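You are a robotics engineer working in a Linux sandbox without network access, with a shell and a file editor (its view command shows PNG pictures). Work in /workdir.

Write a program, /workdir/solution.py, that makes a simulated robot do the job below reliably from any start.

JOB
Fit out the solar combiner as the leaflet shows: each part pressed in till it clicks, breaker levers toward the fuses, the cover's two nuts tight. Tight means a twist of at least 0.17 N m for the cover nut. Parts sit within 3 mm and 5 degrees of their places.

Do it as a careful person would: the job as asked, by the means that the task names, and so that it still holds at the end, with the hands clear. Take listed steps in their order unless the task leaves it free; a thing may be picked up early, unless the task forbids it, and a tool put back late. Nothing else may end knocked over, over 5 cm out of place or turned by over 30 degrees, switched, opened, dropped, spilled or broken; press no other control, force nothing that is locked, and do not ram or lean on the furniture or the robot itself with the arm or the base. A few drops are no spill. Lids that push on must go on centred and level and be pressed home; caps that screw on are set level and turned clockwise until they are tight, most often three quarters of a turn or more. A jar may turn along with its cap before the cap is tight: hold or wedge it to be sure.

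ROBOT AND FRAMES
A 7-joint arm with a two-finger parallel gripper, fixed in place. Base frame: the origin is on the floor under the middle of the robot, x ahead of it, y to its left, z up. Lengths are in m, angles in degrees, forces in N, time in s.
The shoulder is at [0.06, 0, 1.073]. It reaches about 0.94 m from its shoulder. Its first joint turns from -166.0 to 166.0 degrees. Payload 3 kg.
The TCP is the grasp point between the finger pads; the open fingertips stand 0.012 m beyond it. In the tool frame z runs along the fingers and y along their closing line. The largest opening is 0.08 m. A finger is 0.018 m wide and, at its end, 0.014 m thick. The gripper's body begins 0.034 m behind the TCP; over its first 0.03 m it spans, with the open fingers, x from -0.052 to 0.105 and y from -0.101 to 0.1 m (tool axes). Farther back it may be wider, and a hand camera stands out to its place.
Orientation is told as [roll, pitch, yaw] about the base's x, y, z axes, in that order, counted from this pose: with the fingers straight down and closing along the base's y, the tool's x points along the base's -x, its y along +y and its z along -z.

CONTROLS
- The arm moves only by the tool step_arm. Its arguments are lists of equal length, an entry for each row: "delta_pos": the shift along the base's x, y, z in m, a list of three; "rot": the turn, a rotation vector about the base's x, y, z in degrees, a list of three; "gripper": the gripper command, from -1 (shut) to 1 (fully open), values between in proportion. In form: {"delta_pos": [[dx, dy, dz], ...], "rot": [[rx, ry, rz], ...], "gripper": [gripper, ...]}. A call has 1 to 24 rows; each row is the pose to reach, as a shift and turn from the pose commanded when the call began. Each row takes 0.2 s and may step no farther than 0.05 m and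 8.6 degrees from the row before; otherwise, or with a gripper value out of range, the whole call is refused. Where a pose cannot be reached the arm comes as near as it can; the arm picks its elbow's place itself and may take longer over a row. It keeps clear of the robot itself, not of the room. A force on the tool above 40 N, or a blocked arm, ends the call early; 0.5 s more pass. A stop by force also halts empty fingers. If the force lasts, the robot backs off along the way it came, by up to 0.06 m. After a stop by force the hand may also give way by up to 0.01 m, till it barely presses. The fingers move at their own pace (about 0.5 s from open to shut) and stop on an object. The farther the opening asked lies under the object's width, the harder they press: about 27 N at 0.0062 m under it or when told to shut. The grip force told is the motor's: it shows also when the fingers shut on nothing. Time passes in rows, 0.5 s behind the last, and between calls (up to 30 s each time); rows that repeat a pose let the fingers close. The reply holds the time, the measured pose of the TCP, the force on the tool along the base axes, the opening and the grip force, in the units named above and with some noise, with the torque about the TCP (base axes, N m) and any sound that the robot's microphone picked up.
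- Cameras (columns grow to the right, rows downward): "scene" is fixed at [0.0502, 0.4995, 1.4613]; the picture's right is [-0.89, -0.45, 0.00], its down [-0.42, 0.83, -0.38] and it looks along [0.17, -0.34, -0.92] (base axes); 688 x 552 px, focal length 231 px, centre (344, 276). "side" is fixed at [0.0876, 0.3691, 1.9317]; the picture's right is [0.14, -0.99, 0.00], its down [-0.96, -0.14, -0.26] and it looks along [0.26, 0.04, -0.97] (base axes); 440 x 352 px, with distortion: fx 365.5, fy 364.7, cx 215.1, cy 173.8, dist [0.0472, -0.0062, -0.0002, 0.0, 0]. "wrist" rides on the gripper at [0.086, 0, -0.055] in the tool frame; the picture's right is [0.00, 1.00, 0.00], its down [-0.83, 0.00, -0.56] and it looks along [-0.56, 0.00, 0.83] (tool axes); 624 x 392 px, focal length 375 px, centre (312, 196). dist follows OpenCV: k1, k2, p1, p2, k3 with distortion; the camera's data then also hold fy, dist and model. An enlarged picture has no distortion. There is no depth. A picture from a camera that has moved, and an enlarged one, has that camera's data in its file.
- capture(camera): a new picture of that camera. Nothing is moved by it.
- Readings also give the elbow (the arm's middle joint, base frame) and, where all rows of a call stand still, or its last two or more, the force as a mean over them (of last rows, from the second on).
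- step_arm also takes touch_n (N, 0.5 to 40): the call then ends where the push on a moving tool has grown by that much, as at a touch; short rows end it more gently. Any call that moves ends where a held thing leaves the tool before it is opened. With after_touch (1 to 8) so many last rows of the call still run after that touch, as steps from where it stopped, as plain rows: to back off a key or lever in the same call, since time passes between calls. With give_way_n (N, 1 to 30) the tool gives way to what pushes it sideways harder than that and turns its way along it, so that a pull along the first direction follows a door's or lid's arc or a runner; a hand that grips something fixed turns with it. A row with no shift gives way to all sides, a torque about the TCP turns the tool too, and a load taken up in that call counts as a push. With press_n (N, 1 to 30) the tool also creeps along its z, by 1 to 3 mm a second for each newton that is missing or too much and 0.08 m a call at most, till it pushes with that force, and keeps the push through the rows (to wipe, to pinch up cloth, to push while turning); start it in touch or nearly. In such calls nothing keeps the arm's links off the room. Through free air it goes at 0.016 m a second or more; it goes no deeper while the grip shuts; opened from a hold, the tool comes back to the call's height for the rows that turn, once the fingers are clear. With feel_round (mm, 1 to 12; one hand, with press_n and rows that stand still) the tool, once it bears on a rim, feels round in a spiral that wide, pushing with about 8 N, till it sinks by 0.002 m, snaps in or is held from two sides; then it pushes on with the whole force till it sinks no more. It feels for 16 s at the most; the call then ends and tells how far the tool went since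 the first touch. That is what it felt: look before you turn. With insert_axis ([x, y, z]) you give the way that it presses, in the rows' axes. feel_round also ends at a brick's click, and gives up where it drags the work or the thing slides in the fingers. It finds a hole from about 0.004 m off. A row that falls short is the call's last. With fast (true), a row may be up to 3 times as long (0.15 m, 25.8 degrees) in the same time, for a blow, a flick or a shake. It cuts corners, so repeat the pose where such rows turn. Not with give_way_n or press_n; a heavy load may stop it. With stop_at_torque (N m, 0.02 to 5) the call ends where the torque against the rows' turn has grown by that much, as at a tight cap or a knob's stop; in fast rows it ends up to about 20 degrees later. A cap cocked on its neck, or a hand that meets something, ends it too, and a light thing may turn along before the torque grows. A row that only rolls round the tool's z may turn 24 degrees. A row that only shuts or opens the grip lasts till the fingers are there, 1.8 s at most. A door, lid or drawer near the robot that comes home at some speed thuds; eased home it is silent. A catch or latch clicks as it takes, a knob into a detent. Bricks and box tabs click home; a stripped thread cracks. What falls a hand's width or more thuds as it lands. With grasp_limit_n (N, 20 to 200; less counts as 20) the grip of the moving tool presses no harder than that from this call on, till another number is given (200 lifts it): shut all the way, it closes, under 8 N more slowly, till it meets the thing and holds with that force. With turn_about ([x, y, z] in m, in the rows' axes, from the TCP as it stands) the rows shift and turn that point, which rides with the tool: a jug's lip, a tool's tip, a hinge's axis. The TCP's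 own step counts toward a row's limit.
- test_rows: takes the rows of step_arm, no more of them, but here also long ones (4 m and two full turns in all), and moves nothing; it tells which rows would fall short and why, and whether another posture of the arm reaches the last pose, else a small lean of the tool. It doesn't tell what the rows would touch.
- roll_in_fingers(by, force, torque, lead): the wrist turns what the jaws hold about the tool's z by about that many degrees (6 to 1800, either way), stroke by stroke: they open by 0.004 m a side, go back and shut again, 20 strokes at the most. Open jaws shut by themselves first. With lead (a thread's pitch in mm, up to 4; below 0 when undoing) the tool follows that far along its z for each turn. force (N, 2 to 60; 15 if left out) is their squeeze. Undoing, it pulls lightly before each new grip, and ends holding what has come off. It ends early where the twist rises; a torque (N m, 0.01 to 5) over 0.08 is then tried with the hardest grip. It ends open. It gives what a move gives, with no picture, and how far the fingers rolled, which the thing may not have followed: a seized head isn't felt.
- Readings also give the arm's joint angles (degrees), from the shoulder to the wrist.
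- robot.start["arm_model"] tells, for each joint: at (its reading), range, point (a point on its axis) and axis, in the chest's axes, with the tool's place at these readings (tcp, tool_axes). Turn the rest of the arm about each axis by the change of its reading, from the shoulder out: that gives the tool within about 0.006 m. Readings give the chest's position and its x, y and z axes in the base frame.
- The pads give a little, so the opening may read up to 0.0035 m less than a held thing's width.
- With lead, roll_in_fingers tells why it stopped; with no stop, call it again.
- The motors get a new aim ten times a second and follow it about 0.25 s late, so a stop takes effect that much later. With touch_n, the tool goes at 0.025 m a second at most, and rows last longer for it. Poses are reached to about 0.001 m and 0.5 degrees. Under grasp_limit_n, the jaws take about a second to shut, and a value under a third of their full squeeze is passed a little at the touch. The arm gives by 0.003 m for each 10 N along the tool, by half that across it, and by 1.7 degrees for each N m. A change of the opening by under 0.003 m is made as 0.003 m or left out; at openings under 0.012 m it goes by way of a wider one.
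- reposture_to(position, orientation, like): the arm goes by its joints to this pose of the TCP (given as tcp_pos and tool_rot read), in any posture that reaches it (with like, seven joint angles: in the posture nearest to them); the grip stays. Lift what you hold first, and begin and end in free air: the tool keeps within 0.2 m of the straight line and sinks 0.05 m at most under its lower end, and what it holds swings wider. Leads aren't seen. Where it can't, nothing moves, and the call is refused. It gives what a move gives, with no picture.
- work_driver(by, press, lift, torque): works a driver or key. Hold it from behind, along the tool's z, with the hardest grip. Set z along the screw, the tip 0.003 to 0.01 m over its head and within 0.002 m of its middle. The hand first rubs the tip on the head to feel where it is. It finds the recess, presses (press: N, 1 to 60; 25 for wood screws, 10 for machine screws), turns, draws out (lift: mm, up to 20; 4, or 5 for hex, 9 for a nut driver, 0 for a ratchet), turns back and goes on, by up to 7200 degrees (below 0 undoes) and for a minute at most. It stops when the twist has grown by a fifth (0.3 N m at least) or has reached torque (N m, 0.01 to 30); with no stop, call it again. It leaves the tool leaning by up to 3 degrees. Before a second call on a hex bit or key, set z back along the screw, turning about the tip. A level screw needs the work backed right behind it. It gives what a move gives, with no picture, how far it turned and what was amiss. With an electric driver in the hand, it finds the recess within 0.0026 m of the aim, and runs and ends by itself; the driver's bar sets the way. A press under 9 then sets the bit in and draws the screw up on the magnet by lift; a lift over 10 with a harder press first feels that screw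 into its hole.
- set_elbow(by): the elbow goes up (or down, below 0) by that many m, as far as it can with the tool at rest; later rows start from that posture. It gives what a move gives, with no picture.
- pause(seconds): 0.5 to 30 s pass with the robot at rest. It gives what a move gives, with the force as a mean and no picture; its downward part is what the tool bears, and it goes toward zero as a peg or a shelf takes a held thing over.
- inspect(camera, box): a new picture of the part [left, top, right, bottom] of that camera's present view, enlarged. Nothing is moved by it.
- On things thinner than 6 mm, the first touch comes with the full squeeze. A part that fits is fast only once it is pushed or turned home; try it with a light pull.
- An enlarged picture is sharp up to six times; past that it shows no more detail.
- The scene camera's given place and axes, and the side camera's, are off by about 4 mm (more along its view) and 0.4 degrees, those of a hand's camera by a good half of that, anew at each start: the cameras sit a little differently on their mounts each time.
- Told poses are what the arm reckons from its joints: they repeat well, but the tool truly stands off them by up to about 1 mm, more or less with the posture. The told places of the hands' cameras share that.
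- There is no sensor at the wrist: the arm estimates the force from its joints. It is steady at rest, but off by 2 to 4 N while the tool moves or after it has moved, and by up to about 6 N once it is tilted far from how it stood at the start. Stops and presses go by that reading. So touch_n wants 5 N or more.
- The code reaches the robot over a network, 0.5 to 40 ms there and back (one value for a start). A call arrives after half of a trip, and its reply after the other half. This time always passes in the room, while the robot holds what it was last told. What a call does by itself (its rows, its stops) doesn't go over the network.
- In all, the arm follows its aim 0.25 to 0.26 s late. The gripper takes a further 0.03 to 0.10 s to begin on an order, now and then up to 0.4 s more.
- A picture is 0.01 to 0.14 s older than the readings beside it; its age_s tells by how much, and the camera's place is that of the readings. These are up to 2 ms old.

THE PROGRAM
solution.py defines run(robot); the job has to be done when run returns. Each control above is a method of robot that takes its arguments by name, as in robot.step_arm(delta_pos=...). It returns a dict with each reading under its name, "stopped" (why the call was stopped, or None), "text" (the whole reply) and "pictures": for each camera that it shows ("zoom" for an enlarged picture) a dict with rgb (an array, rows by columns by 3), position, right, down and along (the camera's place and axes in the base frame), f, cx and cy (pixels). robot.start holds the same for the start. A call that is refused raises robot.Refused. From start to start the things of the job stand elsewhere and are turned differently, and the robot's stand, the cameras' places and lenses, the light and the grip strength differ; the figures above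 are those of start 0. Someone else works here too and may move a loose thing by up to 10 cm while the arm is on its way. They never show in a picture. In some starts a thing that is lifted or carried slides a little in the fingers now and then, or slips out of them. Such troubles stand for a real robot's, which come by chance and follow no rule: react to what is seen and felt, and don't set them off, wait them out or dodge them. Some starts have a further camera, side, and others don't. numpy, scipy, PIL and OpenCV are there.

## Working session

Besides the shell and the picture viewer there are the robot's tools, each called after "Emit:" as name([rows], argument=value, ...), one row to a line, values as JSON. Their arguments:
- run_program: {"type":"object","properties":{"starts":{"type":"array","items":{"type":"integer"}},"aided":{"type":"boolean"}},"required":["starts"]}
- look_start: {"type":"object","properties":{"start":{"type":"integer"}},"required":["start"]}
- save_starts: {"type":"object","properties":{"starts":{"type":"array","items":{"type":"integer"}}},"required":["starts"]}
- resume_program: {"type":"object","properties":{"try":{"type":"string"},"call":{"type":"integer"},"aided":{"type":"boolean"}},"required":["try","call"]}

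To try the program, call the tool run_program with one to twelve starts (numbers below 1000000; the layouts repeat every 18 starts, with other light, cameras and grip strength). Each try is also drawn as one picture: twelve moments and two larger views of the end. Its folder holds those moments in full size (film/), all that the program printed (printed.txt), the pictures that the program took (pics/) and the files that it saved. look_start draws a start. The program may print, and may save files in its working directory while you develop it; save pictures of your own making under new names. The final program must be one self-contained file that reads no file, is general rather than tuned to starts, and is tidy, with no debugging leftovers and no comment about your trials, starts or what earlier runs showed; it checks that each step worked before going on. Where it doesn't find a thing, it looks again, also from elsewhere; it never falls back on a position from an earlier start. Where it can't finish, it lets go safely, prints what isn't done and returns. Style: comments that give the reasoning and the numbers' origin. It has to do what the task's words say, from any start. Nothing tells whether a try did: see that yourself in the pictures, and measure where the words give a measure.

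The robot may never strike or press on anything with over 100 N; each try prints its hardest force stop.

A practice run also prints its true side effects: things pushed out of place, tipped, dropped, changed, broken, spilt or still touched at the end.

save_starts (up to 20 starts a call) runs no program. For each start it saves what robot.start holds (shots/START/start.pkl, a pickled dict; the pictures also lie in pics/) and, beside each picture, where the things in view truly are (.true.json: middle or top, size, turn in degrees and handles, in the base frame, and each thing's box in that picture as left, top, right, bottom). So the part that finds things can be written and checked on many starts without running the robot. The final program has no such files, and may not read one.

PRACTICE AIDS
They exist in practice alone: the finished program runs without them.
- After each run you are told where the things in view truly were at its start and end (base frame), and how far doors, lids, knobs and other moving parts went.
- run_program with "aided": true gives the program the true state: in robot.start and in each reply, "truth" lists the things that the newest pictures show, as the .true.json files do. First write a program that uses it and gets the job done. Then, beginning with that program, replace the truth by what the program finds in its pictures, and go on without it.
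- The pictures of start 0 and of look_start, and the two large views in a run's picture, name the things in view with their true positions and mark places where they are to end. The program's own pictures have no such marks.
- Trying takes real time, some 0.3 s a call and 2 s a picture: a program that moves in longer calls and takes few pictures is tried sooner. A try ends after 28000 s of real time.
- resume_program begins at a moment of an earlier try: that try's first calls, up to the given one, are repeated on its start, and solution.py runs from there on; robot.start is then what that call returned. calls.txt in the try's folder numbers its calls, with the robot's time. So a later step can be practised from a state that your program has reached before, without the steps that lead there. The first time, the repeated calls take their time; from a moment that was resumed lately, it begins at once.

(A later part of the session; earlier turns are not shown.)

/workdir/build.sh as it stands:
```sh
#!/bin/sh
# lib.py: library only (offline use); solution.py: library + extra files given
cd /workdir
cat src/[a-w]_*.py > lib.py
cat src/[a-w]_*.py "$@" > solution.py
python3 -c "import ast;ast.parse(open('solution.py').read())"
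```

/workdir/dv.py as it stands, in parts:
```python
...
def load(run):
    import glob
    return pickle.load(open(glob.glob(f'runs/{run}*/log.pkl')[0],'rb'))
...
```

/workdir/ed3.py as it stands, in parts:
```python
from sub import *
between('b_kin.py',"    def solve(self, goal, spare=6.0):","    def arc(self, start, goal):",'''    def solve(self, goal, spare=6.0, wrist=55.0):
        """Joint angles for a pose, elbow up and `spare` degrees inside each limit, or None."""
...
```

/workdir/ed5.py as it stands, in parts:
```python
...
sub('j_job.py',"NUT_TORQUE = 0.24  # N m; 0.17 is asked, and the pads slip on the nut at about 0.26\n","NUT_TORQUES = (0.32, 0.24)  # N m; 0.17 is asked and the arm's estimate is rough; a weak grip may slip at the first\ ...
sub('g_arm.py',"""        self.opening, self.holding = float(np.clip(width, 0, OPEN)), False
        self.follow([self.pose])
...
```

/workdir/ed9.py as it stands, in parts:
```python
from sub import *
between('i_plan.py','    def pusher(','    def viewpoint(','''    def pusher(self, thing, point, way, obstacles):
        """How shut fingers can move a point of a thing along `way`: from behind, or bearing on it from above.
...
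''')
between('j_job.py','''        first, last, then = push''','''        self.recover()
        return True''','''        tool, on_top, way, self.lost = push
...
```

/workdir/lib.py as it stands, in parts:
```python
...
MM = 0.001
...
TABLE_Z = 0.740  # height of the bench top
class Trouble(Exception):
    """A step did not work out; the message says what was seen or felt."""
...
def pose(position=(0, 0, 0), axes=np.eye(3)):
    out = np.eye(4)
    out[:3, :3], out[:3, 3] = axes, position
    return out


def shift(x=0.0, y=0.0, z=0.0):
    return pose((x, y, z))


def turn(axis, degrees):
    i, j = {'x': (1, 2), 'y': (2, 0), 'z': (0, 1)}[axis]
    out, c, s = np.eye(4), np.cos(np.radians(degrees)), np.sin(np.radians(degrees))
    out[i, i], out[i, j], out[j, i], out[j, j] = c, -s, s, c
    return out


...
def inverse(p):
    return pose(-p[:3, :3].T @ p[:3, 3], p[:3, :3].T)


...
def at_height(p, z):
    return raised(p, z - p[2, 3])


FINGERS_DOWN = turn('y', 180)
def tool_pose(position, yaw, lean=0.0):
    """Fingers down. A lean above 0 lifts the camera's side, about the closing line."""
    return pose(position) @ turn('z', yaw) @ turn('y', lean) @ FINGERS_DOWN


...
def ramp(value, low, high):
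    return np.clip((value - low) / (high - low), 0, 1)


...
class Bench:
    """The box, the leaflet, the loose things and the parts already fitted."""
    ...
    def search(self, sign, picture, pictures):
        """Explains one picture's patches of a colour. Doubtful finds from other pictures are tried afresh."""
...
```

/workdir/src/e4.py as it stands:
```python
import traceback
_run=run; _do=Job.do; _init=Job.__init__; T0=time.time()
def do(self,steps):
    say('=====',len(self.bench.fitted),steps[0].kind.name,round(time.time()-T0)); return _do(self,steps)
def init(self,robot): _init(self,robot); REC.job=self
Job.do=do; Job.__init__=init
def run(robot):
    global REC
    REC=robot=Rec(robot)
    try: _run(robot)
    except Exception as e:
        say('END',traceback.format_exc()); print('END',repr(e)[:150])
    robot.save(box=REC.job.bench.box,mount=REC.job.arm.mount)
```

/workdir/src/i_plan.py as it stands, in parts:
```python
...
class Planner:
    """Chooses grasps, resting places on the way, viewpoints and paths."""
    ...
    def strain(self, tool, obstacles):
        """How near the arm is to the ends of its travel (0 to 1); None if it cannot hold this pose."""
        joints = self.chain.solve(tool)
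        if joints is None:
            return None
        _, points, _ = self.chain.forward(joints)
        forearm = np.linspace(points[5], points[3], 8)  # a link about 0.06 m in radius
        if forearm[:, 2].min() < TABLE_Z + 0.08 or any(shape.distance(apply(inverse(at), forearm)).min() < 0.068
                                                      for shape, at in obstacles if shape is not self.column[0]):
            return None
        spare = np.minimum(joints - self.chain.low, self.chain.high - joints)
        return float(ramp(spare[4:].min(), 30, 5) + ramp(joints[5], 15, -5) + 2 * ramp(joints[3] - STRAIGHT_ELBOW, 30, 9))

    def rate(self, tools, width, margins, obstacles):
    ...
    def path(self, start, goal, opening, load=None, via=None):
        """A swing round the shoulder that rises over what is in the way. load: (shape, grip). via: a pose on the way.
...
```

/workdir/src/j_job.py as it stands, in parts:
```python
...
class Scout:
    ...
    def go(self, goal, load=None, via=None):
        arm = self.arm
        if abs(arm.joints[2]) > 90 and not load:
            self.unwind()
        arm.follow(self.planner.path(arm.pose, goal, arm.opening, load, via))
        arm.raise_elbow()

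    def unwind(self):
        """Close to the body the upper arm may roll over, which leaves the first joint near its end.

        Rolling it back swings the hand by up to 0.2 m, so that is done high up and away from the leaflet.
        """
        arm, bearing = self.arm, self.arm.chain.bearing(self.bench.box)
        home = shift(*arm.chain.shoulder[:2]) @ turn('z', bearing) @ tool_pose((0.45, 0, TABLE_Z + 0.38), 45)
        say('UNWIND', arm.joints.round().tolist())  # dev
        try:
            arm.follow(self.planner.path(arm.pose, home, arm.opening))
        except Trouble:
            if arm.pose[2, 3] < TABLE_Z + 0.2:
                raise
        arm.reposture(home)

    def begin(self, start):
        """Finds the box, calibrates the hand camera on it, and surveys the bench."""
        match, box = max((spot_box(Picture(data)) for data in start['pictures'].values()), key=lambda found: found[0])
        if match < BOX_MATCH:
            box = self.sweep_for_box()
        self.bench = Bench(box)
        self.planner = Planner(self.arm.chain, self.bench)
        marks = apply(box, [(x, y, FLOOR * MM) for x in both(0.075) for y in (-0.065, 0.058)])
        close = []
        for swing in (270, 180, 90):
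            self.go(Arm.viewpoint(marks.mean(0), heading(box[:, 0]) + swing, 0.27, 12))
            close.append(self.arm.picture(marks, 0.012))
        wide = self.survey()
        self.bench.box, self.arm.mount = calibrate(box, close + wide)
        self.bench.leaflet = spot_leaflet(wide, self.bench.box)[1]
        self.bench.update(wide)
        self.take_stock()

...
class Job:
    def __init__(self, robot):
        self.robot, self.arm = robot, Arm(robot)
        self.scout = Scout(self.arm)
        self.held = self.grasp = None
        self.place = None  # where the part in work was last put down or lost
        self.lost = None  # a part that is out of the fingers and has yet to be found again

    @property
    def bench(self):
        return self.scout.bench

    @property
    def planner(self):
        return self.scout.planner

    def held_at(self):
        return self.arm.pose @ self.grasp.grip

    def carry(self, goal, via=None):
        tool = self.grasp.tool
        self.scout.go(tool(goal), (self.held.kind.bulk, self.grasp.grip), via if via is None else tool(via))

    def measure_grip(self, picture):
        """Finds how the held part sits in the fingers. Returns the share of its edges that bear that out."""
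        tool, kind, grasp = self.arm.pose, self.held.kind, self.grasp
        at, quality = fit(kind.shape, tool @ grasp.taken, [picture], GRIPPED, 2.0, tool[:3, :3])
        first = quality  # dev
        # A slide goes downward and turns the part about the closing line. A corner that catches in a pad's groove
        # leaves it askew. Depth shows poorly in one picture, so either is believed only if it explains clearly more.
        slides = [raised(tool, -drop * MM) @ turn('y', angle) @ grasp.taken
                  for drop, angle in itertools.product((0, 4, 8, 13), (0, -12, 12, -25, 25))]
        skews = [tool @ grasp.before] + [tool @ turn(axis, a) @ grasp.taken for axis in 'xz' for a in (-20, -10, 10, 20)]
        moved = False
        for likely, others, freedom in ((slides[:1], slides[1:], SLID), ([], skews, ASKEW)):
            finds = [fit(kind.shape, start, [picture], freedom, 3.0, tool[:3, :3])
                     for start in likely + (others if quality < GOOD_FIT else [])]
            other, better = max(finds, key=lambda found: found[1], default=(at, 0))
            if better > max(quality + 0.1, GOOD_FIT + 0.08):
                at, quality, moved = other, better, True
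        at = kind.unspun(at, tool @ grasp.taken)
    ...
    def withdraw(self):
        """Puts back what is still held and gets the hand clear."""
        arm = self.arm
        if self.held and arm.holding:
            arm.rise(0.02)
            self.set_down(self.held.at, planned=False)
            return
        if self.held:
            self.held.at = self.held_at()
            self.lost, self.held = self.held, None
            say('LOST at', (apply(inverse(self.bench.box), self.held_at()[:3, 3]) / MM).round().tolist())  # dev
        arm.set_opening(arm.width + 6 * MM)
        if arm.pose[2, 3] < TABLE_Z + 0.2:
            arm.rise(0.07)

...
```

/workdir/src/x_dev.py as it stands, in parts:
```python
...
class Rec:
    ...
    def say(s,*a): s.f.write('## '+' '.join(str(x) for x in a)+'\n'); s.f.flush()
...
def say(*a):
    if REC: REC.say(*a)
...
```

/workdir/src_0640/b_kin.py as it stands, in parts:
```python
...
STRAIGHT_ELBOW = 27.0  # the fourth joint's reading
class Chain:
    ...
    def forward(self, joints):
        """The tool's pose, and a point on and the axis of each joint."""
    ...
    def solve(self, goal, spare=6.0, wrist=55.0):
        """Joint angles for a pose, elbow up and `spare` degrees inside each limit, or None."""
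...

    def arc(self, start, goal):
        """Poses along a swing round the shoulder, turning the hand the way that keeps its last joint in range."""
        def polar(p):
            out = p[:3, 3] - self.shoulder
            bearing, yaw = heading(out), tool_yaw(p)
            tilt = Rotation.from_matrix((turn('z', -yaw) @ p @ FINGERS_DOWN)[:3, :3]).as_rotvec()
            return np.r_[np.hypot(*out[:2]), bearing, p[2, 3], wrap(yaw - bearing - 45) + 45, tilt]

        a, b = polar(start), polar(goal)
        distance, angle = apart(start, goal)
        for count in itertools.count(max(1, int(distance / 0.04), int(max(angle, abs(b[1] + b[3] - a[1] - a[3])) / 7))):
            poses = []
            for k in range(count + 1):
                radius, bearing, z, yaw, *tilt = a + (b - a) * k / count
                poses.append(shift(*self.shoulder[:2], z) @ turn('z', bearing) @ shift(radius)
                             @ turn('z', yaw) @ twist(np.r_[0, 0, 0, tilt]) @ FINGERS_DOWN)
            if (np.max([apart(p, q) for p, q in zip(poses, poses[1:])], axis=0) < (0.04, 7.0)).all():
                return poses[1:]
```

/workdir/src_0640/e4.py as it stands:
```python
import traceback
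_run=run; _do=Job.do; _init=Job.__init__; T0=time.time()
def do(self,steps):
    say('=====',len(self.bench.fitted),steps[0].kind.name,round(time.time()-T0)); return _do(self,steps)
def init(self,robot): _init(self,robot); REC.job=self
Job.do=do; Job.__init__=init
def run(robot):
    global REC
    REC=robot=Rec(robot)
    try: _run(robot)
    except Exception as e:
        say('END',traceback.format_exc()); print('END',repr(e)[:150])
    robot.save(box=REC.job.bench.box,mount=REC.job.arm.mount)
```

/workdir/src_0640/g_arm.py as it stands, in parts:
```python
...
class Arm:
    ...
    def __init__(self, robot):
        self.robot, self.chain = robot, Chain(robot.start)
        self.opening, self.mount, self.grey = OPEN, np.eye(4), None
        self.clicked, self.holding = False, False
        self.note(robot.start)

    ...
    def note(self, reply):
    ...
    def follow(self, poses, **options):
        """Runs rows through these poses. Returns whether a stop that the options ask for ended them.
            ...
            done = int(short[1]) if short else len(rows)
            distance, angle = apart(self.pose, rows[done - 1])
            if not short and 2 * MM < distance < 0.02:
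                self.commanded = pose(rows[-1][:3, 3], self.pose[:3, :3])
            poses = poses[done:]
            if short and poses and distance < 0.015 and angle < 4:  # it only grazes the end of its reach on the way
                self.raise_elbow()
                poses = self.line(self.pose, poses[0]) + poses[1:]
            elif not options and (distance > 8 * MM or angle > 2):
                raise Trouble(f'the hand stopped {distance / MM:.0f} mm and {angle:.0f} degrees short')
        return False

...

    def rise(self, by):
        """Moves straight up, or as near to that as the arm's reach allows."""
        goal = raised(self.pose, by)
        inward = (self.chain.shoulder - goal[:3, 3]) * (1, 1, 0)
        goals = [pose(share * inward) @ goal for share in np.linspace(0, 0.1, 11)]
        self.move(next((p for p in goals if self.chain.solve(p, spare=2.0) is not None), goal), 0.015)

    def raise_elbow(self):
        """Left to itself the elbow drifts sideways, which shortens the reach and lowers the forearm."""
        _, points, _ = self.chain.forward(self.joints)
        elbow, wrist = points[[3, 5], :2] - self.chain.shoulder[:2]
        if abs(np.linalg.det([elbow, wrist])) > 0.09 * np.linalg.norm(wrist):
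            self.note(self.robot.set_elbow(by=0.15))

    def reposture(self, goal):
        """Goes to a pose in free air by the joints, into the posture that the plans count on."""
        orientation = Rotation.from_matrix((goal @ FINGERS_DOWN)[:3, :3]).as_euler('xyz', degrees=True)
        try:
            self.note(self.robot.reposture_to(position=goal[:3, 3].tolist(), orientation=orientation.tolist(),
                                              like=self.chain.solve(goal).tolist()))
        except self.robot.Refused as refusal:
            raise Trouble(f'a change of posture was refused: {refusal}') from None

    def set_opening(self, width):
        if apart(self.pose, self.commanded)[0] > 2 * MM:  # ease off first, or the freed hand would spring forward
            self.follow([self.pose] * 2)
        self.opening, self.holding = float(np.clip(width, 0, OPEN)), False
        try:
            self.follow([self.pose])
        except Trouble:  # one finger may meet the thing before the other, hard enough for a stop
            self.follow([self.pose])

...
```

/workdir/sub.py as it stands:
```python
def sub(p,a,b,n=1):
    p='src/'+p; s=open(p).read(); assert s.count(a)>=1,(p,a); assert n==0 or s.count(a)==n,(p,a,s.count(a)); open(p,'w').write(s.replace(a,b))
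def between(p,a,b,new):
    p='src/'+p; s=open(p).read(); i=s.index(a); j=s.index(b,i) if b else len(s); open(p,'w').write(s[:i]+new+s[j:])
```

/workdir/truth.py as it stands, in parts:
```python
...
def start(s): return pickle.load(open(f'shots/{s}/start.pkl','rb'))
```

```bash
cd /workdir && python3 - <<'E'
import re,glob,collections
for f in sorted(glob.glob('runs/02[45]_start*/trace.txt')):
    mv=''; out=[]
    for l in open(f):
        if l.startswith('## move') or l.startswith('## ====='): mv=l[3:45].strip()
        m=re.search(r' j\[(.*)\]$',l)
        if m:
            j=[int(x) for x in m[1].split(',')]
            if j[5]<3 or abs(j[4])>95 or abs(j[2])>80: out.append((mv,l.split()[0],j))
    d=collections.OrderedDict()
    for mv,n,j in out: d.setdefault(mv,[]).append((n,j))
    for mv,v in d.items(): print(f[5:16],mv,len(v),min(v,key=lambda x:x[1][5]),max(abs(x[1][4]) for x in v),max(abs(x[1][2]) for x in v))
E
grep -n -B3 -A3 "above 40\|force on the tool above\|blocked" runs/025_start49/trace.txt runs/025_start59/trace.txt | cut -c1-330 | head -40
```

```text
024_start37 move comb bar 50 -40 20 True from [-265.0, 2 ('[257]', [98, 48, -24, 105, -96, 22, -34]) 96 24
024_start37 move fuse guard -10 -10 49 True from [-462 4 ('[414]', [56, 20, -4, 148, 5, 1, 3]) 5 4
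024_start37 move cover nut -30 -30 22 False from [97.0 3 ('[465]', [84, 20, -47, 155, 105, 38, -150]) 110 47
024_start38 move red plug -20 70 45 False from [-220.0 23 ('[128]', [89, 40, -13, 125, 18, -2, 10]) 103 21
024_start39 move red plug 55 -35 45 False from [-175.0 12 ('[45]', [23, 31, 16, 156, -50, -32, -16]) 100 130
024_start39 move red plug 0 0 54 False from [-160.0, - 1 ('[57]', [-67, 35, 126, 130, -28, 74, -21]) 28 126
024_start39 move red plug -20 70 45 False from [-190.0 5 ('[83]', [65, 18, 24, 152, -128, 68, -15]) 131 24
024_start39 move green plug -20 70 45 False from [-190 6 ('[131]', [96, 16, -5, 151, -125, 61, -10]) 127 5
024_start40 move comb bar 50 -40 20 True from [260.0, 10 ('[275]', [11, 41, -7, 113, -1, -13, 9]) 1 8
024_start41 move green plug -30 60 45 False from [-310 3 ('[182]', [0, 46, 34, 119, 56, -5, -99]) 56 34
024_start42  1 ('[6]', [76, 33, -83, 131, 34, 63, -30]) 34 83
024_start42 move cover nut -30 -30 22 False from [-37. 4 ('[442]', [-28, -3, 29, 166, 123, 18, -150]) 144 29
024_start43 move cover nut -10 -10 22 False from [11.0 2 ('[439]', [21, 24, 25, 150, -99, 12, 111]) 99 25
024_start44 move breaker 0 0 45 True from [217.0, -154 1 ('[186]', [103, -27, -85, 156, -49, 36, -62]) 49 85
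024_start44 move fuse guard -21 -20 49 True from [-460 14 ('[396]', [75, 24, -18, 151, -7, -14, 22]) 7 27
024_start45 move comb bar 49 -40 20 True from [218.0, 5 ('[268]', [-17, 11, -16, 154, 97, 49, 21]) 109 17
024_start46 move comb bar 50 -40 20 True from [245.0, 15 ('[262]', [45, 38, -1, 121, -1, -20, 2]) 102 15
024_start47 move red plug -30 60 45 False from [-205.0 3 ('[57]', [-13, 42, 50, 136, 69, -4, -133]) 69 50
024_start47 move green plug 55 -35 45 False from [-205 11 ('[111]', [-30, 47, 65, 144, 51, -14, -114]) 120 67
024_start47 move red plug 50 -40 45 False from [-205.0 6 ('[162]', [-8, 41, 24, 140, -62, -24, -9]) 77 56
024_start47 move comb bar 49 -40 20 True from [-205.0, 5 ('[317]', [65, 30, -17, 137, -121, 35, -9]) 122 19
024_start47 move comb bar 50 -40 20 True from [-169.0, 5 ('[339]', [29, 16, 18, 144, -102, 48, -27]) 112 18
025_start48 move red plug 55 -35 45 False from [-100.0 1 ('[49]', [20, 41, 48, 141, -6, -7, -59]) 6 48
025_start48 move comb bar 50 -40 20 True from [-26.0, 12 ('[267]', [74, 42, -10, 113, 35, -15, -13]) 37 20
025_start48 move cover nut 20 20 22 False from [-88.0, 2 ('[445]', [69, 32, -28, 135, -76, 2, -58]) 76 28
025_start49 move comb bar 50 -40 20 True from [-340.0, 13 ('[263]', [16, 45, 38, 111, 61, -23, -76]) 74 38
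025_start49 move blue fuse -20 -20 14 True from [-340. 14 ('[386]', [34, 35, 13, 130, 44, -10, -47]) 46 13
025_start49 move cover nut -36 -35 22 False from [54.0 4 ('[441]', [55, 12, -14, 145, 128, 17, -143]) 137 15
025_start51 move red plug -20 70 45 False from [-183.0 4 ('[122]', [61, 33, 20, 144, 1, -12, -33]) 1 32
025_start51 move comb bar 50 -40 20 True from [320.0, 12 ('[256]', [77, 36, -24, 129, -10, -22, 27]) 11 25
025_start51 move cover nut -20 -20 22 False from [-36. 3 ('[446]', [106, 34, -42, 140, -76, -9, 120]) 76 42
025_start52 move red plug 55 -35 45 False from [-318.0 3 ('[28]', [48, 36, -33, 138, -100, 34, -10]) 100 34
025_start52 move red plug -1 0 45 False from [-66.0, - 2 ('[115]', [-31, 20, 0, 158, 4, 2, -16]) 4 0
025_start53 move red plug 50 -40 45 False from [-299.0 7 ('[36]', [101, 7, -12, 152, -142, 31, -15]) 149 12
025_start53 move red plug 50 -40 45 False from [-298.0 10 ('[64]', [52, 25, 29, 137, 116, 13, -157]) 151 34
025_start53 move comb bar 50 -40 20 True from [-295.0, 4 ('[309]', [110, 30, -17, 138, -115, 36, -11]) 115 17
025_start53 move cover nut 0 0 22 True from [-65.0, -1 2 ('[496]', [54, 18, 0, 161, -5, 1, 29]) 5 0
025_start55 move red plug -21 70 45 False from [-146.0 3 ('[41]', [121, 34, -25, 140, -96, 56, -7]) 96 27
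025_start55 move comb bar 50 -40 20 True from [-265.0, 2 ('[263]', [87, 46, -10, 105, -96, 32, -38]) 96 10
025_start55 move cover nut -30 -30 22 False from [96.0 3 ('[465]', [59, 15, -23, 154, 105, 30, -154]) 110 23
025_start56 move red plug -20 70 45 False from [-220.0 13 ('[38]', [94, 41, -18, 124, 14, 0, 21]) 106 29
025_start57 move red plug 50 -40 45 False from [-175.0 8 ('[49]', [12, 14, 50, 148, 116, 13, -155]) 130 50
025_start57 move red plug -19 70 45 False from [-160.0 5 ('[80]', [52, 17, 32, 156, -133, 70, -14]) 138 32
025_start57 move green plug -20 70 45 False from [-160 5 ('[130]', [76, 15, 10, 155, -130, 66, -10]) 133 10
025_start57 move red plug 50 -40 45 False from [-153.0 6 ('[194]', [31, 38, 14, 141, -78, -31, 0]) 100 56
025_start57 move red plug 0 0 45 True from [-160.0, -1 22 ('[200]', [66, 26, -1, 116, -163, -33, 112]) 163 3
025_start58 move red plug 55 -35 45 False from [-100.0 3 ('[150]', [9, 3, 20, 151, -132, 34, -25]) 139 20
025_start58 move red plug -10 69 45 False from [-97.0, 8 ('[209]', [10, 30, 15, 139, 23, -2, 1]) 125 15
025_start58 move comb bar 50 -40 20 True from [260.0, 12 ('[343]', [11, 42, -4, 113, 12, -15, -4]) 12 5
025_start59 move green plug 0 0 45 False from [-252.0, 1 ('[87]', [28, 15, -7, 143, 35, -2, -28]) 35 7
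025_start59 move comb bar 0 0 20 False from [-197.0, - 2 ('[259]', [33, 20, 0, 159, 5, 1, 3]) 5 0
```

```bash
cd /workdir && for s in 49 59; do n=$(grep -n "stops so far" runs/025_start$s/trace.txt | head -1 | cut -d: -f1); sed -n "$((n-7)),$((n+3))p" runs/025_start$s/trace.txt | cut -c1-420; echo; done; grep -n -B2 -A6 NOPLAN runs/025_start49/trace.txt | grep "##" | cut -c1-200; grep -h "out of reach" runs/02[45]_start*/trace.txt | grep -v set_elbow | grep -v start57 | sed 's/.*out of reach/oor/' | cut -c1-220 | head -30
```

```text
[462] capture pic 122
## grip 0.81 0.81  [0.0, 0.1, 0.6][-2.0, -0.1, -0.0] true-est [0.0, 0.8, 0.8] z 0.869 tilt 2
## box 0.0 [0.0, 0.0, 0.0][0.0, 0.0, 0.0]
[463] t725.1  (1, [0.2, 0.2, -2.2])  z0.8736 F[-0.1, -0.9, 1.2] M[0.04, 0.11, -0.18] w0.0204 g35.8  || p[0.4265, 0.506, 0.8736] r[0.0, -2.2, 165.1] j[74, 30, -21, 110, 18, 44, -123]
[464] t725.8  (1, [-0.2, 0.5, -0.1])  z0.8732 F[1.2, 0.8, 0.9] M[-0.05, 0.15, -0.07] w0.0204 g36.5  || p[0.426, 0.5067, 0.8732] r[0.0, -2.2, 165.1] j[74, 30, -21, 109, 18, 44, -123]
[465] t726.5  (1, [0.3, -0.2, 0.3])  z0.8731 F[-1.7, 0.0, 1.5] M[-0.12, -0.23, -0.1] w0.0204 g36.0  || p[0.4264, 0.5067, 0.8731] r[0.0, -1.7, 164.6] j[74, 30, -22, 109, 18, 44, -122]
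[466] t727.3  (1, [-0.1, -0.2, 0.4])  z0.8741 F[-2.5, 0.3, 1.4] M[0.02, -0.26, -0.05] w0.0204 g36.1  || p[0.4267, 0.5067, 0.8741] r[0.0, -1.7, 164.6] j[74, 30, -22, 109, 18, 44, -122]
[467] t728.8  (13, [-0.4, -0.2, -25.6]) {'touch_n': 7} z0.8669 F[-1.4, -1.9, 0.5] M[0.06, -0.27, 0.0] w0.0204 g36.2 ['stops so far: 1, the hardest at 40 N', 'stopped in row 6: the force on the tool passed its limit at 40 N (the readings are from after the stop); the commanded pose is now the measured one'] || p[0.4261, 0.5064, 0.8669] r[-0.4, -2.0, 164.5] j[75, 31, -22, 110, 20, 43, -124]
## down [0.0, 0.2, 6.4][0.0, -0.5, -0.3] False
[468] t777.3 roll_in_fingers  {'by': 800, 'force': 15, 'torque': 0.24, 'lead': 1.0} z0.865 F[1.1, -0.5, 0.0] M[0.02, 0.18, -0.01] w0.0329 g0.0 ['stops so far: 1, the hardest at 40 N', 'fingers rolled: 800.0', 'strokes: 6'] || p[0.426, 0.5076, 0.865] r[2.3, -0.6, 84.0] j[48, 29, 6, 110, -1, 42, -30]
[469] t778.0  (1, [0.0, 0.0, 0.0])  z0.865 F[0.9, -0.5, 0.2] M[0.01, 0.15, -0.02] w0.0329 g0.1 ['stops so far: 1, the hardest at 40 N'] || p[0.426, 0.5076, 0.865] r[2.3, -0.6, 84.0] j[48, 29, 6, 110, -1, 42, -30]

[255] t430.6  (12, [-207.5, 269.1, 48.4])  z0.926 F[-0.5, 0.2, 0.1] M[0.07, 0.11, 0.03] w0.0796 g0.1  || p[0.3931, 0.2067, 0.926] r[-0.4, 24.4, 31.6] j[36, 0, -4, 139, 0, 65, 0]
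[256] capture pic 75
## examined comb bar [(0.69, 'true-est [-0.6, -0.3, -0.0] z 0.746 tilt 90')]
## move comb bar 0 0 20 False from [-197.0, -174.0, 6.0]
[257] t434.7  (6, [-24.3, -13.2, -97.6])  z0.8284 F[0.0, 0.2, -0.3] M[0.01, 0.11, 0.03] w0.0416 g0.1  || p[0.3691, 0.193, 0.8284] r[0.4, -0.1, 24.4] j[35, 3, -3, 162, 2, 15, 6]
[258] capture pic 76
## hover (0.8, '[-0.7, 0.2, -0.7][-0.9, -0.3, -0.2]', 'true-est [-1.0, -1.3, 0.5] z 0.746 tilt 90')
[259] t438.9  (16, [0.7, -0.0, -75.5]) {'touch_n': 8} z0.7528 F[0.8, 0.4, 0.4] M[0.0, 0.08, -0.05] w0.0416 g0.1 ['stops so far: 1, the hardest at 40 N', 'stopped in row 16: the force on the tool passed its limit at 40 N (the readings are from after the stop); the commanded pose is now the measured one'] || p[0.3694, 0.1933, 0.7528] r[0.3, -0.1, 24.4] j[33, 20, 0, 159, 5, 1, 3]
[260] t439.8  (1, [0.0, 0.0, 0.0])  z0.7527 F[0.9, 0.5, 0.5] M[-0.02, 0.09, -0.05] w0.0192 g32.0 ['stops so far: 1, the hardest at 40 N'] || p[0.3694, 0.1933, 0.7527] r[0.3, 0.0, 24.4] j[33, 20, 0, 159, 5, 1, 3]
[261] t440.9  (3, [0.0, -0.1, 25.0])  z0.7775 F[-0.2, 0.0, -0.5] M[0.04, 0.11, -0.1] w0.0192 g32.1 ['stops so far: 1, the hardest at 40 N'] || p[0.3687, 0.193, 0.7775] r[0.3, 0.0, 24.4] j[34, 14, -1, 160, 5, 5, 4]
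[262] capture pic 77

25-## top 0.87 [0.32 0.37 0.93]
26:## NOPLAN red plug
29-## examined red plug [(0.74, 'true-est [0.0, -0.1, 0.2] z 0.749 tilt 90')]
31-## top 0.53 [0.32 0.34 0.69]
32:## NOPLAN red plug
35-## examined fuse guard [(0.76, 'true-est [-0.8, 0.6, -0.1] z 0.766 tilt 0')]
36:## NOPLAN fuse guard
39-## examined green plug [(0.87, 'true-est [-1.6, 1.0, 0.1] z 0.749 tilt 90')]
41-## top 0.02 [0.51 0.51 0.52]
42-## move green plug -30 60 45 False from [-304.0, 18.0, 9.0]
oor, approached as far as the arm can: row 5 (row 5: the arm is stretched; short by 0.0 m and 0.0 degrees)', 'the tool went since the first touch: [0.0003, 0.002, -0.0073]', 'stopped in row 5: it sank and bears again, or
oor, approached as far as the arm can: row 6 (row 6: the arm is stretched; short by 0.003 m and 0.0 degrees)'] || p[0.515, 0.4582, 0.8437] r[0.3, -42.0, -135.3] j[45, 74, 1, 31, -1, 117, -179]
oor, approached as far as the arm can: row 4, 5 (row 4: the arm is stretched; short by 0.0 m and 0.0 degrees)', 'the tool went since the first touch: [-0.0002, 0.001, -0.0041]'] || p[0.5148, 0.459, 0.8378] r[0.5, -41.9, 
oor, approached as far as the arm can: row 5 (row 5: the arm is stretched; short by 0.004 m and 0.0 degrees)', 'stops so far: 1, the hardest at 40 N'] || p[0.5162, 0.4588, 0.8439] r[0.3, -41.8, -135.3] j[44, 78, 6, 25, -
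oor, approached as far as the arm can: row 4, 5 (row 4: the arm is stretched; short by 0.0 m and 0.0 degrees)', 'the tool went since the first touch: [-0.0008, 0.0005, -0.004]', 'stops so far: 1, the hardest at 40 N'] ||
oor, approached as far as the arm can: row 2 (row 2: the arm is stretched; short by 0.003 m and 0.0 degrees)'] || p[0.5174, 0.4595, 0.844] r[0.1, -41.4, -135.2] j[44, 77, 6, 26, -5, 118, -179]
oor, approached as far as the arm can: row 6 (row 6: joint 5, 6 at its end (1 is at the shoulder); short by 0.004 m and 4.0 degrees)'] || p[0.2017, 0.4332, 0.8572] r[0.0, -10.6, 119.8] j[66, 26, -1, 116, -163, -33, 112]
oor, approached as far as the arm can: row 1 (row 1: joint 5, 6 at its end (1 is at the shoulder); short by 0.008 m and 0.0 degrees)'] || p[0.2011, 0.432, 0.8621] r[-0.5, -10.7, 119.9] j[67, 26, -2, 116, -163, -33, 112]
oor, approached as far as the arm can: row 1 (row 1: joint 5, 6 at its end (1 is at the shoulder); short by 0.02 m and 1.0 degrees)'] || p[0.2013, 0.4321, 0.8658] r[-0.5, -10.7, 119.9] j[67, 25, -2, 116, -163, -33, 112]
oor, approached as far as the arm can: row 1 (row 1: joint 5, 6 at its end (1 is at the shoulder); short by 0.008 m and 0.0 degrees)'] || p[0.2008, 0.4311, 0.8718] r[-1.3, -11.0, 120.1] j[67, 24, -2, 117, -163, -33, 112]
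oor, approached as far as the arm can: row 1 (row 1: joint 5, 6 at its end (1 is at the shoulder); short by 0.019 m and 1.0 degrees)'] || p[0.2006, 0.4307, 0.875] r[-1.3, -11.0, 120.1] j[67, 23, -2, 117, -163, -33, 112]
oor, approached as far as the arm can: row 1 (row 1: joint 5, 6 at its end (1 is at the shoulder); short by 0.008 m and 0.0 degrees)'] || p[0.1996, 0.4297, 0.8804] r[-1.5, -11.6, 120.1] j[67, 22, -2, 118, -163, -33, 111]
oor, approached as far as the arm can: row 1 (row 1: joint 5, 6 at its end (1 is at the shoulder); short by 0.019 m and 1.0 degrees)'] || p[0.1998, 0.4295, 0.8841] r[-2.0, -11.8, 120.2] j[67, 22, -2, 118, -163, -33, 112]
oor, approached as far as the arm can: row 1 (row 1: joint 5, 6 at its end (1 is at the shoulder); short by 0.008 m and 0.0 degrees)'] || p[0.199, 0.4287, 0.89] r[-2.5, -12.0, 119.8] j[68, 20, -2, 119, -163, -33, 112]
oor, approached as far as the arm can: row 1 (row 1: joint 5, 6 at its end (1 is at the shoulder); short by 0.019 m and 1.0 degrees)'] || p[0.1985, 0.4283, 0.8928] r[-2.5, -12.0, 119.8] j[68, 20, -2, 119, -163, -33, 112]
oor, approached as far as the arm can: row 1 (row 1: joint 5, 6 at its end (1 is at the shoulder); short by 0.008 m and 0.0 degrees)'] || p[0.1986, 0.4278, 0.8986] r[-3.0, -12.2, 119.9] j[68, 19, -3, 120, -163, -33, 113]
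oor, approached as far as the arm can: row 1 (row 1: joint 5, 6 at its end (1 is at the shoulder); short by 0.019 m and 1.0 degrees)'] || p[0.1976, 0.4267, 0.9016] r[-3.2, -12.8, 120.0] j[68, 18, -2, 120, -163, -33, 112]
oor, approached as far as the arm can: row 1 (row 1: joint 5, 6 at its end (1 is at the shoulder); short by 0.008 m and 1.0 degrees)'] || p[0.1972, 0.4257, 0.9078] r[-3.7, -13.0, 120.0] j[68, 17, -2, 121, -163, -33, 112]
oor, approached as far as the arm can: row 1 (row 1: joint 5, 6 at its end (1 is at the shoulder); short by 0.019 m and 1.0 degrees)'] || p[0.1973, 0.4257, 0.9102] r[-3.7, -13.0, 120.1] j[68, 17, -3, 121, -163, -33, 112]
oor, approached as far as the arm can: row 1 (row 1: joint 5, 6 at its end (1 is at the shoulder); short by 0.009 m and 1.0 degrees)'] || p[0.1964, 0.4246, 0.9155] r[-4.0, -13.7, 120.1] j[67, 16, -2, 121, -162, -33, 112]
oor, approached as far as the arm can: row 1 (row 1: joint 5, 6 at its end (1 is at the shoulder); short by 0.02 m and 1.0 degrees)'] || p[0.1964, 0.4243, 0.9187] r[-4.4, -13.9, 120.2] j[68, 15, -2, 122, -163, -33, 112]
```

```bash
cd /workdir && cat sub.py && cat > ed10.py <<'E'
from sub import *
sub('b_kin.py','''    def arc(self, start, goal):''','''    def stiff_wristed(self, joints, targets):
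        """Poses by which the TCP gets to these points, one after the other, by the first four joints alone."""
        poses = [self.forward(joints)[0]]
        for target in targets:
            for _ in range(25):
                now, points, lines = self.forward(joints)
                miss = target - now[:3, 3]
                if np.linalg.norm(miss) < 0.01:
                    break
                jacobian = np.cross(lines[:4], now[:3, 3] - points[:4]).T
                step = np.degrees(np.linalg.lstsq(jacobian, miss * min(1.0, 0.02 / np.linalg.norm(miss)), rcond=0.05)[0])
                eased = np.clip(joints, self.low + 8, self.high - 8) - joints  # joints at their ends come off them
                joints = joints + np.r_[step * min(1.0, 2.5 / np.abs(step).sum() * 2), 0, 0, 0] + np.clip(eased, -1, 1)
                joints = np.clip(joints, self.low, self.high)
                poses.append(self.forward(joints)[0])
        return poses

    def arc(self, start, goal):''')
sub('b_kin.py','2.5 / np.abs(step).sum() * 2','5 / np.abs(step).sum()')
sub('g_arm.py','''        self.clicked, self.holding = False, False
''','''        self.clicked, self.holding, self.jammed = False, False, False
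''')
sub('g_arm.py','''            elif not options and (distance > 8 * MM or angle > 2):
''','''            elif not options and (distance > 8 * MM or angle > 2):
                self.jammed = 'at its end' in reply['text']
''')
between('g_arm.py','''    def reposture(self, goal):''','''    def set_opening(''','''    @property
    def wound(self):
        """Close to the body the upper arm may roll over, and so may the forearm as the wrist passes through straight.

        Either leaves other joints near their ends.
        """
        return self.jammed or abs(self.joints[2]) > 90 or abs(self.joints[4]) > 110 and self.joints[5] < 0

    def unwind(self, goal):
        """Gets into the posture that the plans count on. That swings the hand by up to 0.2 m, so `goal` lies high up."""
        poses = self.chain.stiff_wristed(self.joints, [at_height(self.pose, goal[2, 3] - 0.1)[:3, 3], goal[:3, 3]])
        try:
            self.follow([self.pose @ inverse(poses[0]) @ p for p in poses])
        except Trouble:
            if self.pose[2, 3] < goal[2, 3] - 0.18:
                raise
        orientation = Rotation.from_matrix((goal @ FINGERS_DOWN)[:3, :3]).as_euler('xyz', degrees=True)
        try:
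            self.note(self.robot.reposture_to(position=goal[:3, 3].tolist(), orientation=orientation.tolist(),
                                              like=self.chain.solve(goal).tolist()))
        except self.robot.Refused as refusal:
            raise Trouble(f'a change of posture was refused: {refusal}') from None
        self.jammed = False

''')
between('j_job.py','''        if abs(arm.joints[2]) > 90 and not load:''','''    def begin(self, start):''','''        if arm.jammed or arm.wound and not load:
            self.unwind()
        arm.follow(self.planner.path(arm.pose, goal, arm.opening, load, via))
        arm.raise_elbow()

    def unwind(self):
        """Takes the arm to its usual posture, above the leaflet's height and well in front of it."""
        arm, bearing = self.arm, self.arm.chain.bearing(self.bench.box)
        say('UNWIND', arm.joints.round().tolist())  # dev
        arm.unwind(shift(*arm.chain.shoulder[:2]) @ turn('z', bearing) @ tool_pose((0.45, 0, TABLE_Z + 0.38), 45))

''')
sub('j_job.py','''        if self.held and arm.holding:
            arm.rise(0.02)
''','''        if self.held and arm.holding:
            self.scout.rise(0.02)
''')
sub('j_job.py','''        if arm.pose[2, 3] < TABLE_Z + 0.2:
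            arm.rise(0.07)
''','''        if arm.pose[2, 3] < TABLE_Z + 0.2:
            self.scout.rise(0.07)
''')
sub('j_job.py','''    def unwind(self):
        """Takes''','''    def rise(self, by):
        if self.arm.jammed:
            self.unwind()
        else:
            self.arm.rise(by)

    def unwind(self):
        """Takes''')
sub('i_plan.py','''        return float(ramp(spare[4:].min(), 30, 5) + ramp(joints[5], 15, -5) + 2 * ramp(joints[3] - STRAIGHT_ELBOW, 30, 9))
''','''        # A wrist that is bent back with the forearm rolled may turn over on its way through straight.
        bent_back = ramp(joints[5], 15, -5) * (1 + 2 * ramp(abs(joints[4]), 30, 70))
        return float(ramp(spare[4:].min(), 30, 5) + bent_back + 3.5 * ramp(joints[3] - STRAIGHT_ELBOW, 30, 9))
''')
E
python3 ed10.py && cat > src/e8.py <<'E'
def run(robot):
    global REC
    st=pickle.load(open('/workdir/shots/57/start.pkl','rb')); lg=pickle.load(open('/workdir/runs/025_start57/log.pkl','rb'))
    robot.start['arm_model']=st['arm_model']
    REC=robot=Rec(robot); job=REC.job=Job(robot); job.scout.bench=Bench(lg['box']); job.scout.planner=Planner(job.arm.chain,job.bench)
    for _ in range(3):
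        try: job.withdraw(); break
        except Trouble as t: print(t)
    print(job.arm.joints, job.arm.pose[:3,3])
E
./build.sh src/x_dev.py src/e8.py; grep -n "step_arm" runs/025_start57/calls.txt | sed -n 140,146p | cut -c1-150; grep -n "372.8\|373.7" runs/025_start57/calls.txt | cut -c1-150
```

```text
def sub(p,a,b,n=1):
    p='src/'+p; s=open(p).read(); assert s.count(a)>=1,(p,a); assert n==0 or s.count(a)==n,(p,a,s.count(a)); open(p,'w').write(s.replace(a,b))
def between(p,a,b,new):
    p='src/'+p; s=open(p).read(); i=s.index(a); j=s.index(b,i) if b else len(s); open(p,'w').write(s[:i]+new+s[j:])
203:203 375.1 s step_arm
204:204 375.9 s step_arm
205:205 376.6 s step_arm
206:206 377.3 s step_arm
207:207 378.0 s step_arm
208:208 378.7 s step_arm
209:209 379.4 s step_arm
200:200 372.8 s step_arm
201:201 373.7 s step_arm
```

Emit:
save_starts(starts=[57])

```text
shots/57: start.pkl, pics/000_scene.true.json, pics/000_wrist.true.json, pics/000_side.true.json
```

Emit:
resume_program(try="025_start57", call=200, aided=true)

```text
start 57: the program ran to its end; ended at 385 s after 6 calls; force stops 0; side effects: none; picture: runs/027_start57/film.png
truly, at the start (base frame, m): clear cover middle [0.763, 0.25, 0.787], turned -33.0 degrees; blue string fuse middle [0.051, 0.639, 0.755], turned -32.0 degrees; yellow string fuse middle [0.085, 0.618, 0.755], turned -32.0 degrees; yellow string fuse middle [0.152, 0.575, 0.755], turned -32.0 degrees; blue string fuse middle [0.119, 0.597, 0.755], turned -32.0 degrees; fuse guard middle [0.256, 0.633, 0.766], turned 126.0 degrees; red surge plug middle [0.197, 0.431, 0.749], turned -110.0 degrees; circuit breaker middle [0.45, 0.204, 0.777], turned -52.0 degrees; green surge plug middle [0.487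, 0.629, 0.749], turned 1.0 degrees; circuit breaker middle [0.489, 0.183, 0.777], turned -46.0 degrees; red surge plug middle [0.381, 0.615, 0.749], turned 114.0 degrees; circuit breaker middle [0.573, 0.077, 0.777], turned -38.0 degrees; comb bar middle [0.333, 0.328, 0.746], turned 4.0 degrees; cover nut middle [0.108, 0.477, 0.752], turned -88.0 degrees; cover nut middle [0.498, 0.53, 0.752], turned 17.0 degrees; fuse board middle [0.124, 0.593, 0.749], turned -32.0 degrees
truly, at the end (base frame, m): clear cover middle [0.763, 0.25, 0.787], turned -33.0 degrees; blue string fuse middle [0.051, 0.639, 0.755], turned -32.0 degrees; yellow string fuse middle [0.085, 0.618, 0.755], turned -32.0 degrees; yellow string fuse middle [0.152, 0.575, 0.755], turned -32.0 degrees; blue string fuse middle [0.119, 0.597, 0.755], turned -32.0 degrees; fuse guard middle [0.256, 0.633, 0.766], turned 126.0 degrees; red surge plug middle [0.409, 0.511, 0.783], turned 135.0 degrees; circuit breaker middle [0.45, 0.204, 0.777], turned -52.0 degrees; green surge plug middle [0.424, 0.495, 0.783], turned 135.0 degrees; circuit breaker middle [0.489, 0.183, 0.777], turned -46.0 degrees; red surge plug middle [0.202, 0.433, 0.767], turned 120.0 degrees; circuit breaker middle [0.573, 0.077, 0.777], turned -38.0 degrees; comb bar middle [0.333, 0.328, 0.746], turned 4.0 degrees; cover nut middle [0.108, 0.477, 0.752], turned -88.0 degrees; cover nut middle [0.498, 0.53, 0.752], turned 17.0 degrees
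the hand stopped 20 mm and 1 degrees short
[ 50.9 -19.   -1.  131.7  -0.4  67.2 -44.4] [0.3504 0.3435 1.1202]
```

```bash
cd /workdir && cut -c1-330 runs/027_start57/trace.txt; ./build.sh src/x_dev.py src/e4.py
```

```text
[1] t373.7  (1, [0.0, 0.0, 0.0])  z0.8572 F[0.5, 2.9, 1.6] M[-0.24, 0.03, -0.01] w0.0735 g0.0  || p[0.202, 0.433, 0.8572] r[0.0, -10.5, 119.8] j[66, 26, -1, 116, -163, -33, 112]
[2] t374.4  (5, [0.0, 0.0, 70.0])  z0.8622 F[1.3, 3.2, 1.3] M[-0.2, 0.05, 0.03] w0.0735 g0.0 ['out of reach, approached as far as the arm can: row 1 (row 1: joint 5, 6 at its end (1 is at the shoulder); short by 0.008 m and 0.0 degrees)'] || p[0.2012, 0.4322, 0.8622] r[-0.5, -10.7, 119.9] j[67, 26, -2, 116, -163, -33, 112]
[3] t375.1  (4, [0.8, 0.8, 65.0])  z0.8656 F[1.1, 2.7, 0.7] M[-0.22, 0.06, 0.0] w0.0735 g0.1 ['out of reach, approached as far as the arm can: row 1 (row 1: joint 5, 6 at its end (1 is at the shoulder); short by 0.02 m and 1.0 degrees)'] || p[0.2012, 0.4321, 0.8656] r[-0.5, -10.7, 119.9] j[67, 25, -2, 116, -163, -33, 112]
[4] t375.9  (1, [0.0, 0.0, 0.0])  z0.8663 F[0.9, 2.2, 0.8] M[-0.24, 0.05, -0.02] w0.0795 g0.0  || p[0.2012, 0.4318, 0.8663] r[-0.8, -10.8, 120.0] j[67, 25, -2, 116, -163, -33, 112]
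## UNWIND [67.0, 25.0, -2.0, 116.0, -163.0, -33.0, 112.0]
[5] t380.4  (20, [148.6, -88.6, 252.8])  z1.119 F[2.2, 2.7, -0.3] M[-0.14, 0.29, 0.12] w0.0795 g0.1  || p[0.3496, 0.3433, 1.119] r[-26.6, -36.9, 100.0] j[35, -17, 0, 133, -141, -28, 96]
[6] t385.2 reposture_to  {'position': [0.3502914416839138, 0.34368422495526446, 1.12], 'orientation': [0.0, -1.2722218725854067e-14, 94.79408489705273], 'like': [49.791822714856096, -18.873970866145733, -0.0006258541389422018, 131.54247451568583, 0.004843718322774384, 67.32949918985179, -45.00430735367655]} z1.1202 F[-0.7, 2.1, 
```

```bash
cd /workdir && ./build.sh src/x_dev.py src/e7.py && tail -3 solution.py
```

```text
        say('END',traceback.format_exc()); print('END',k,repr(e)[:150])
    robot.save(box=job.bench.box,mount=job.arm.mount)
SEED=0
```

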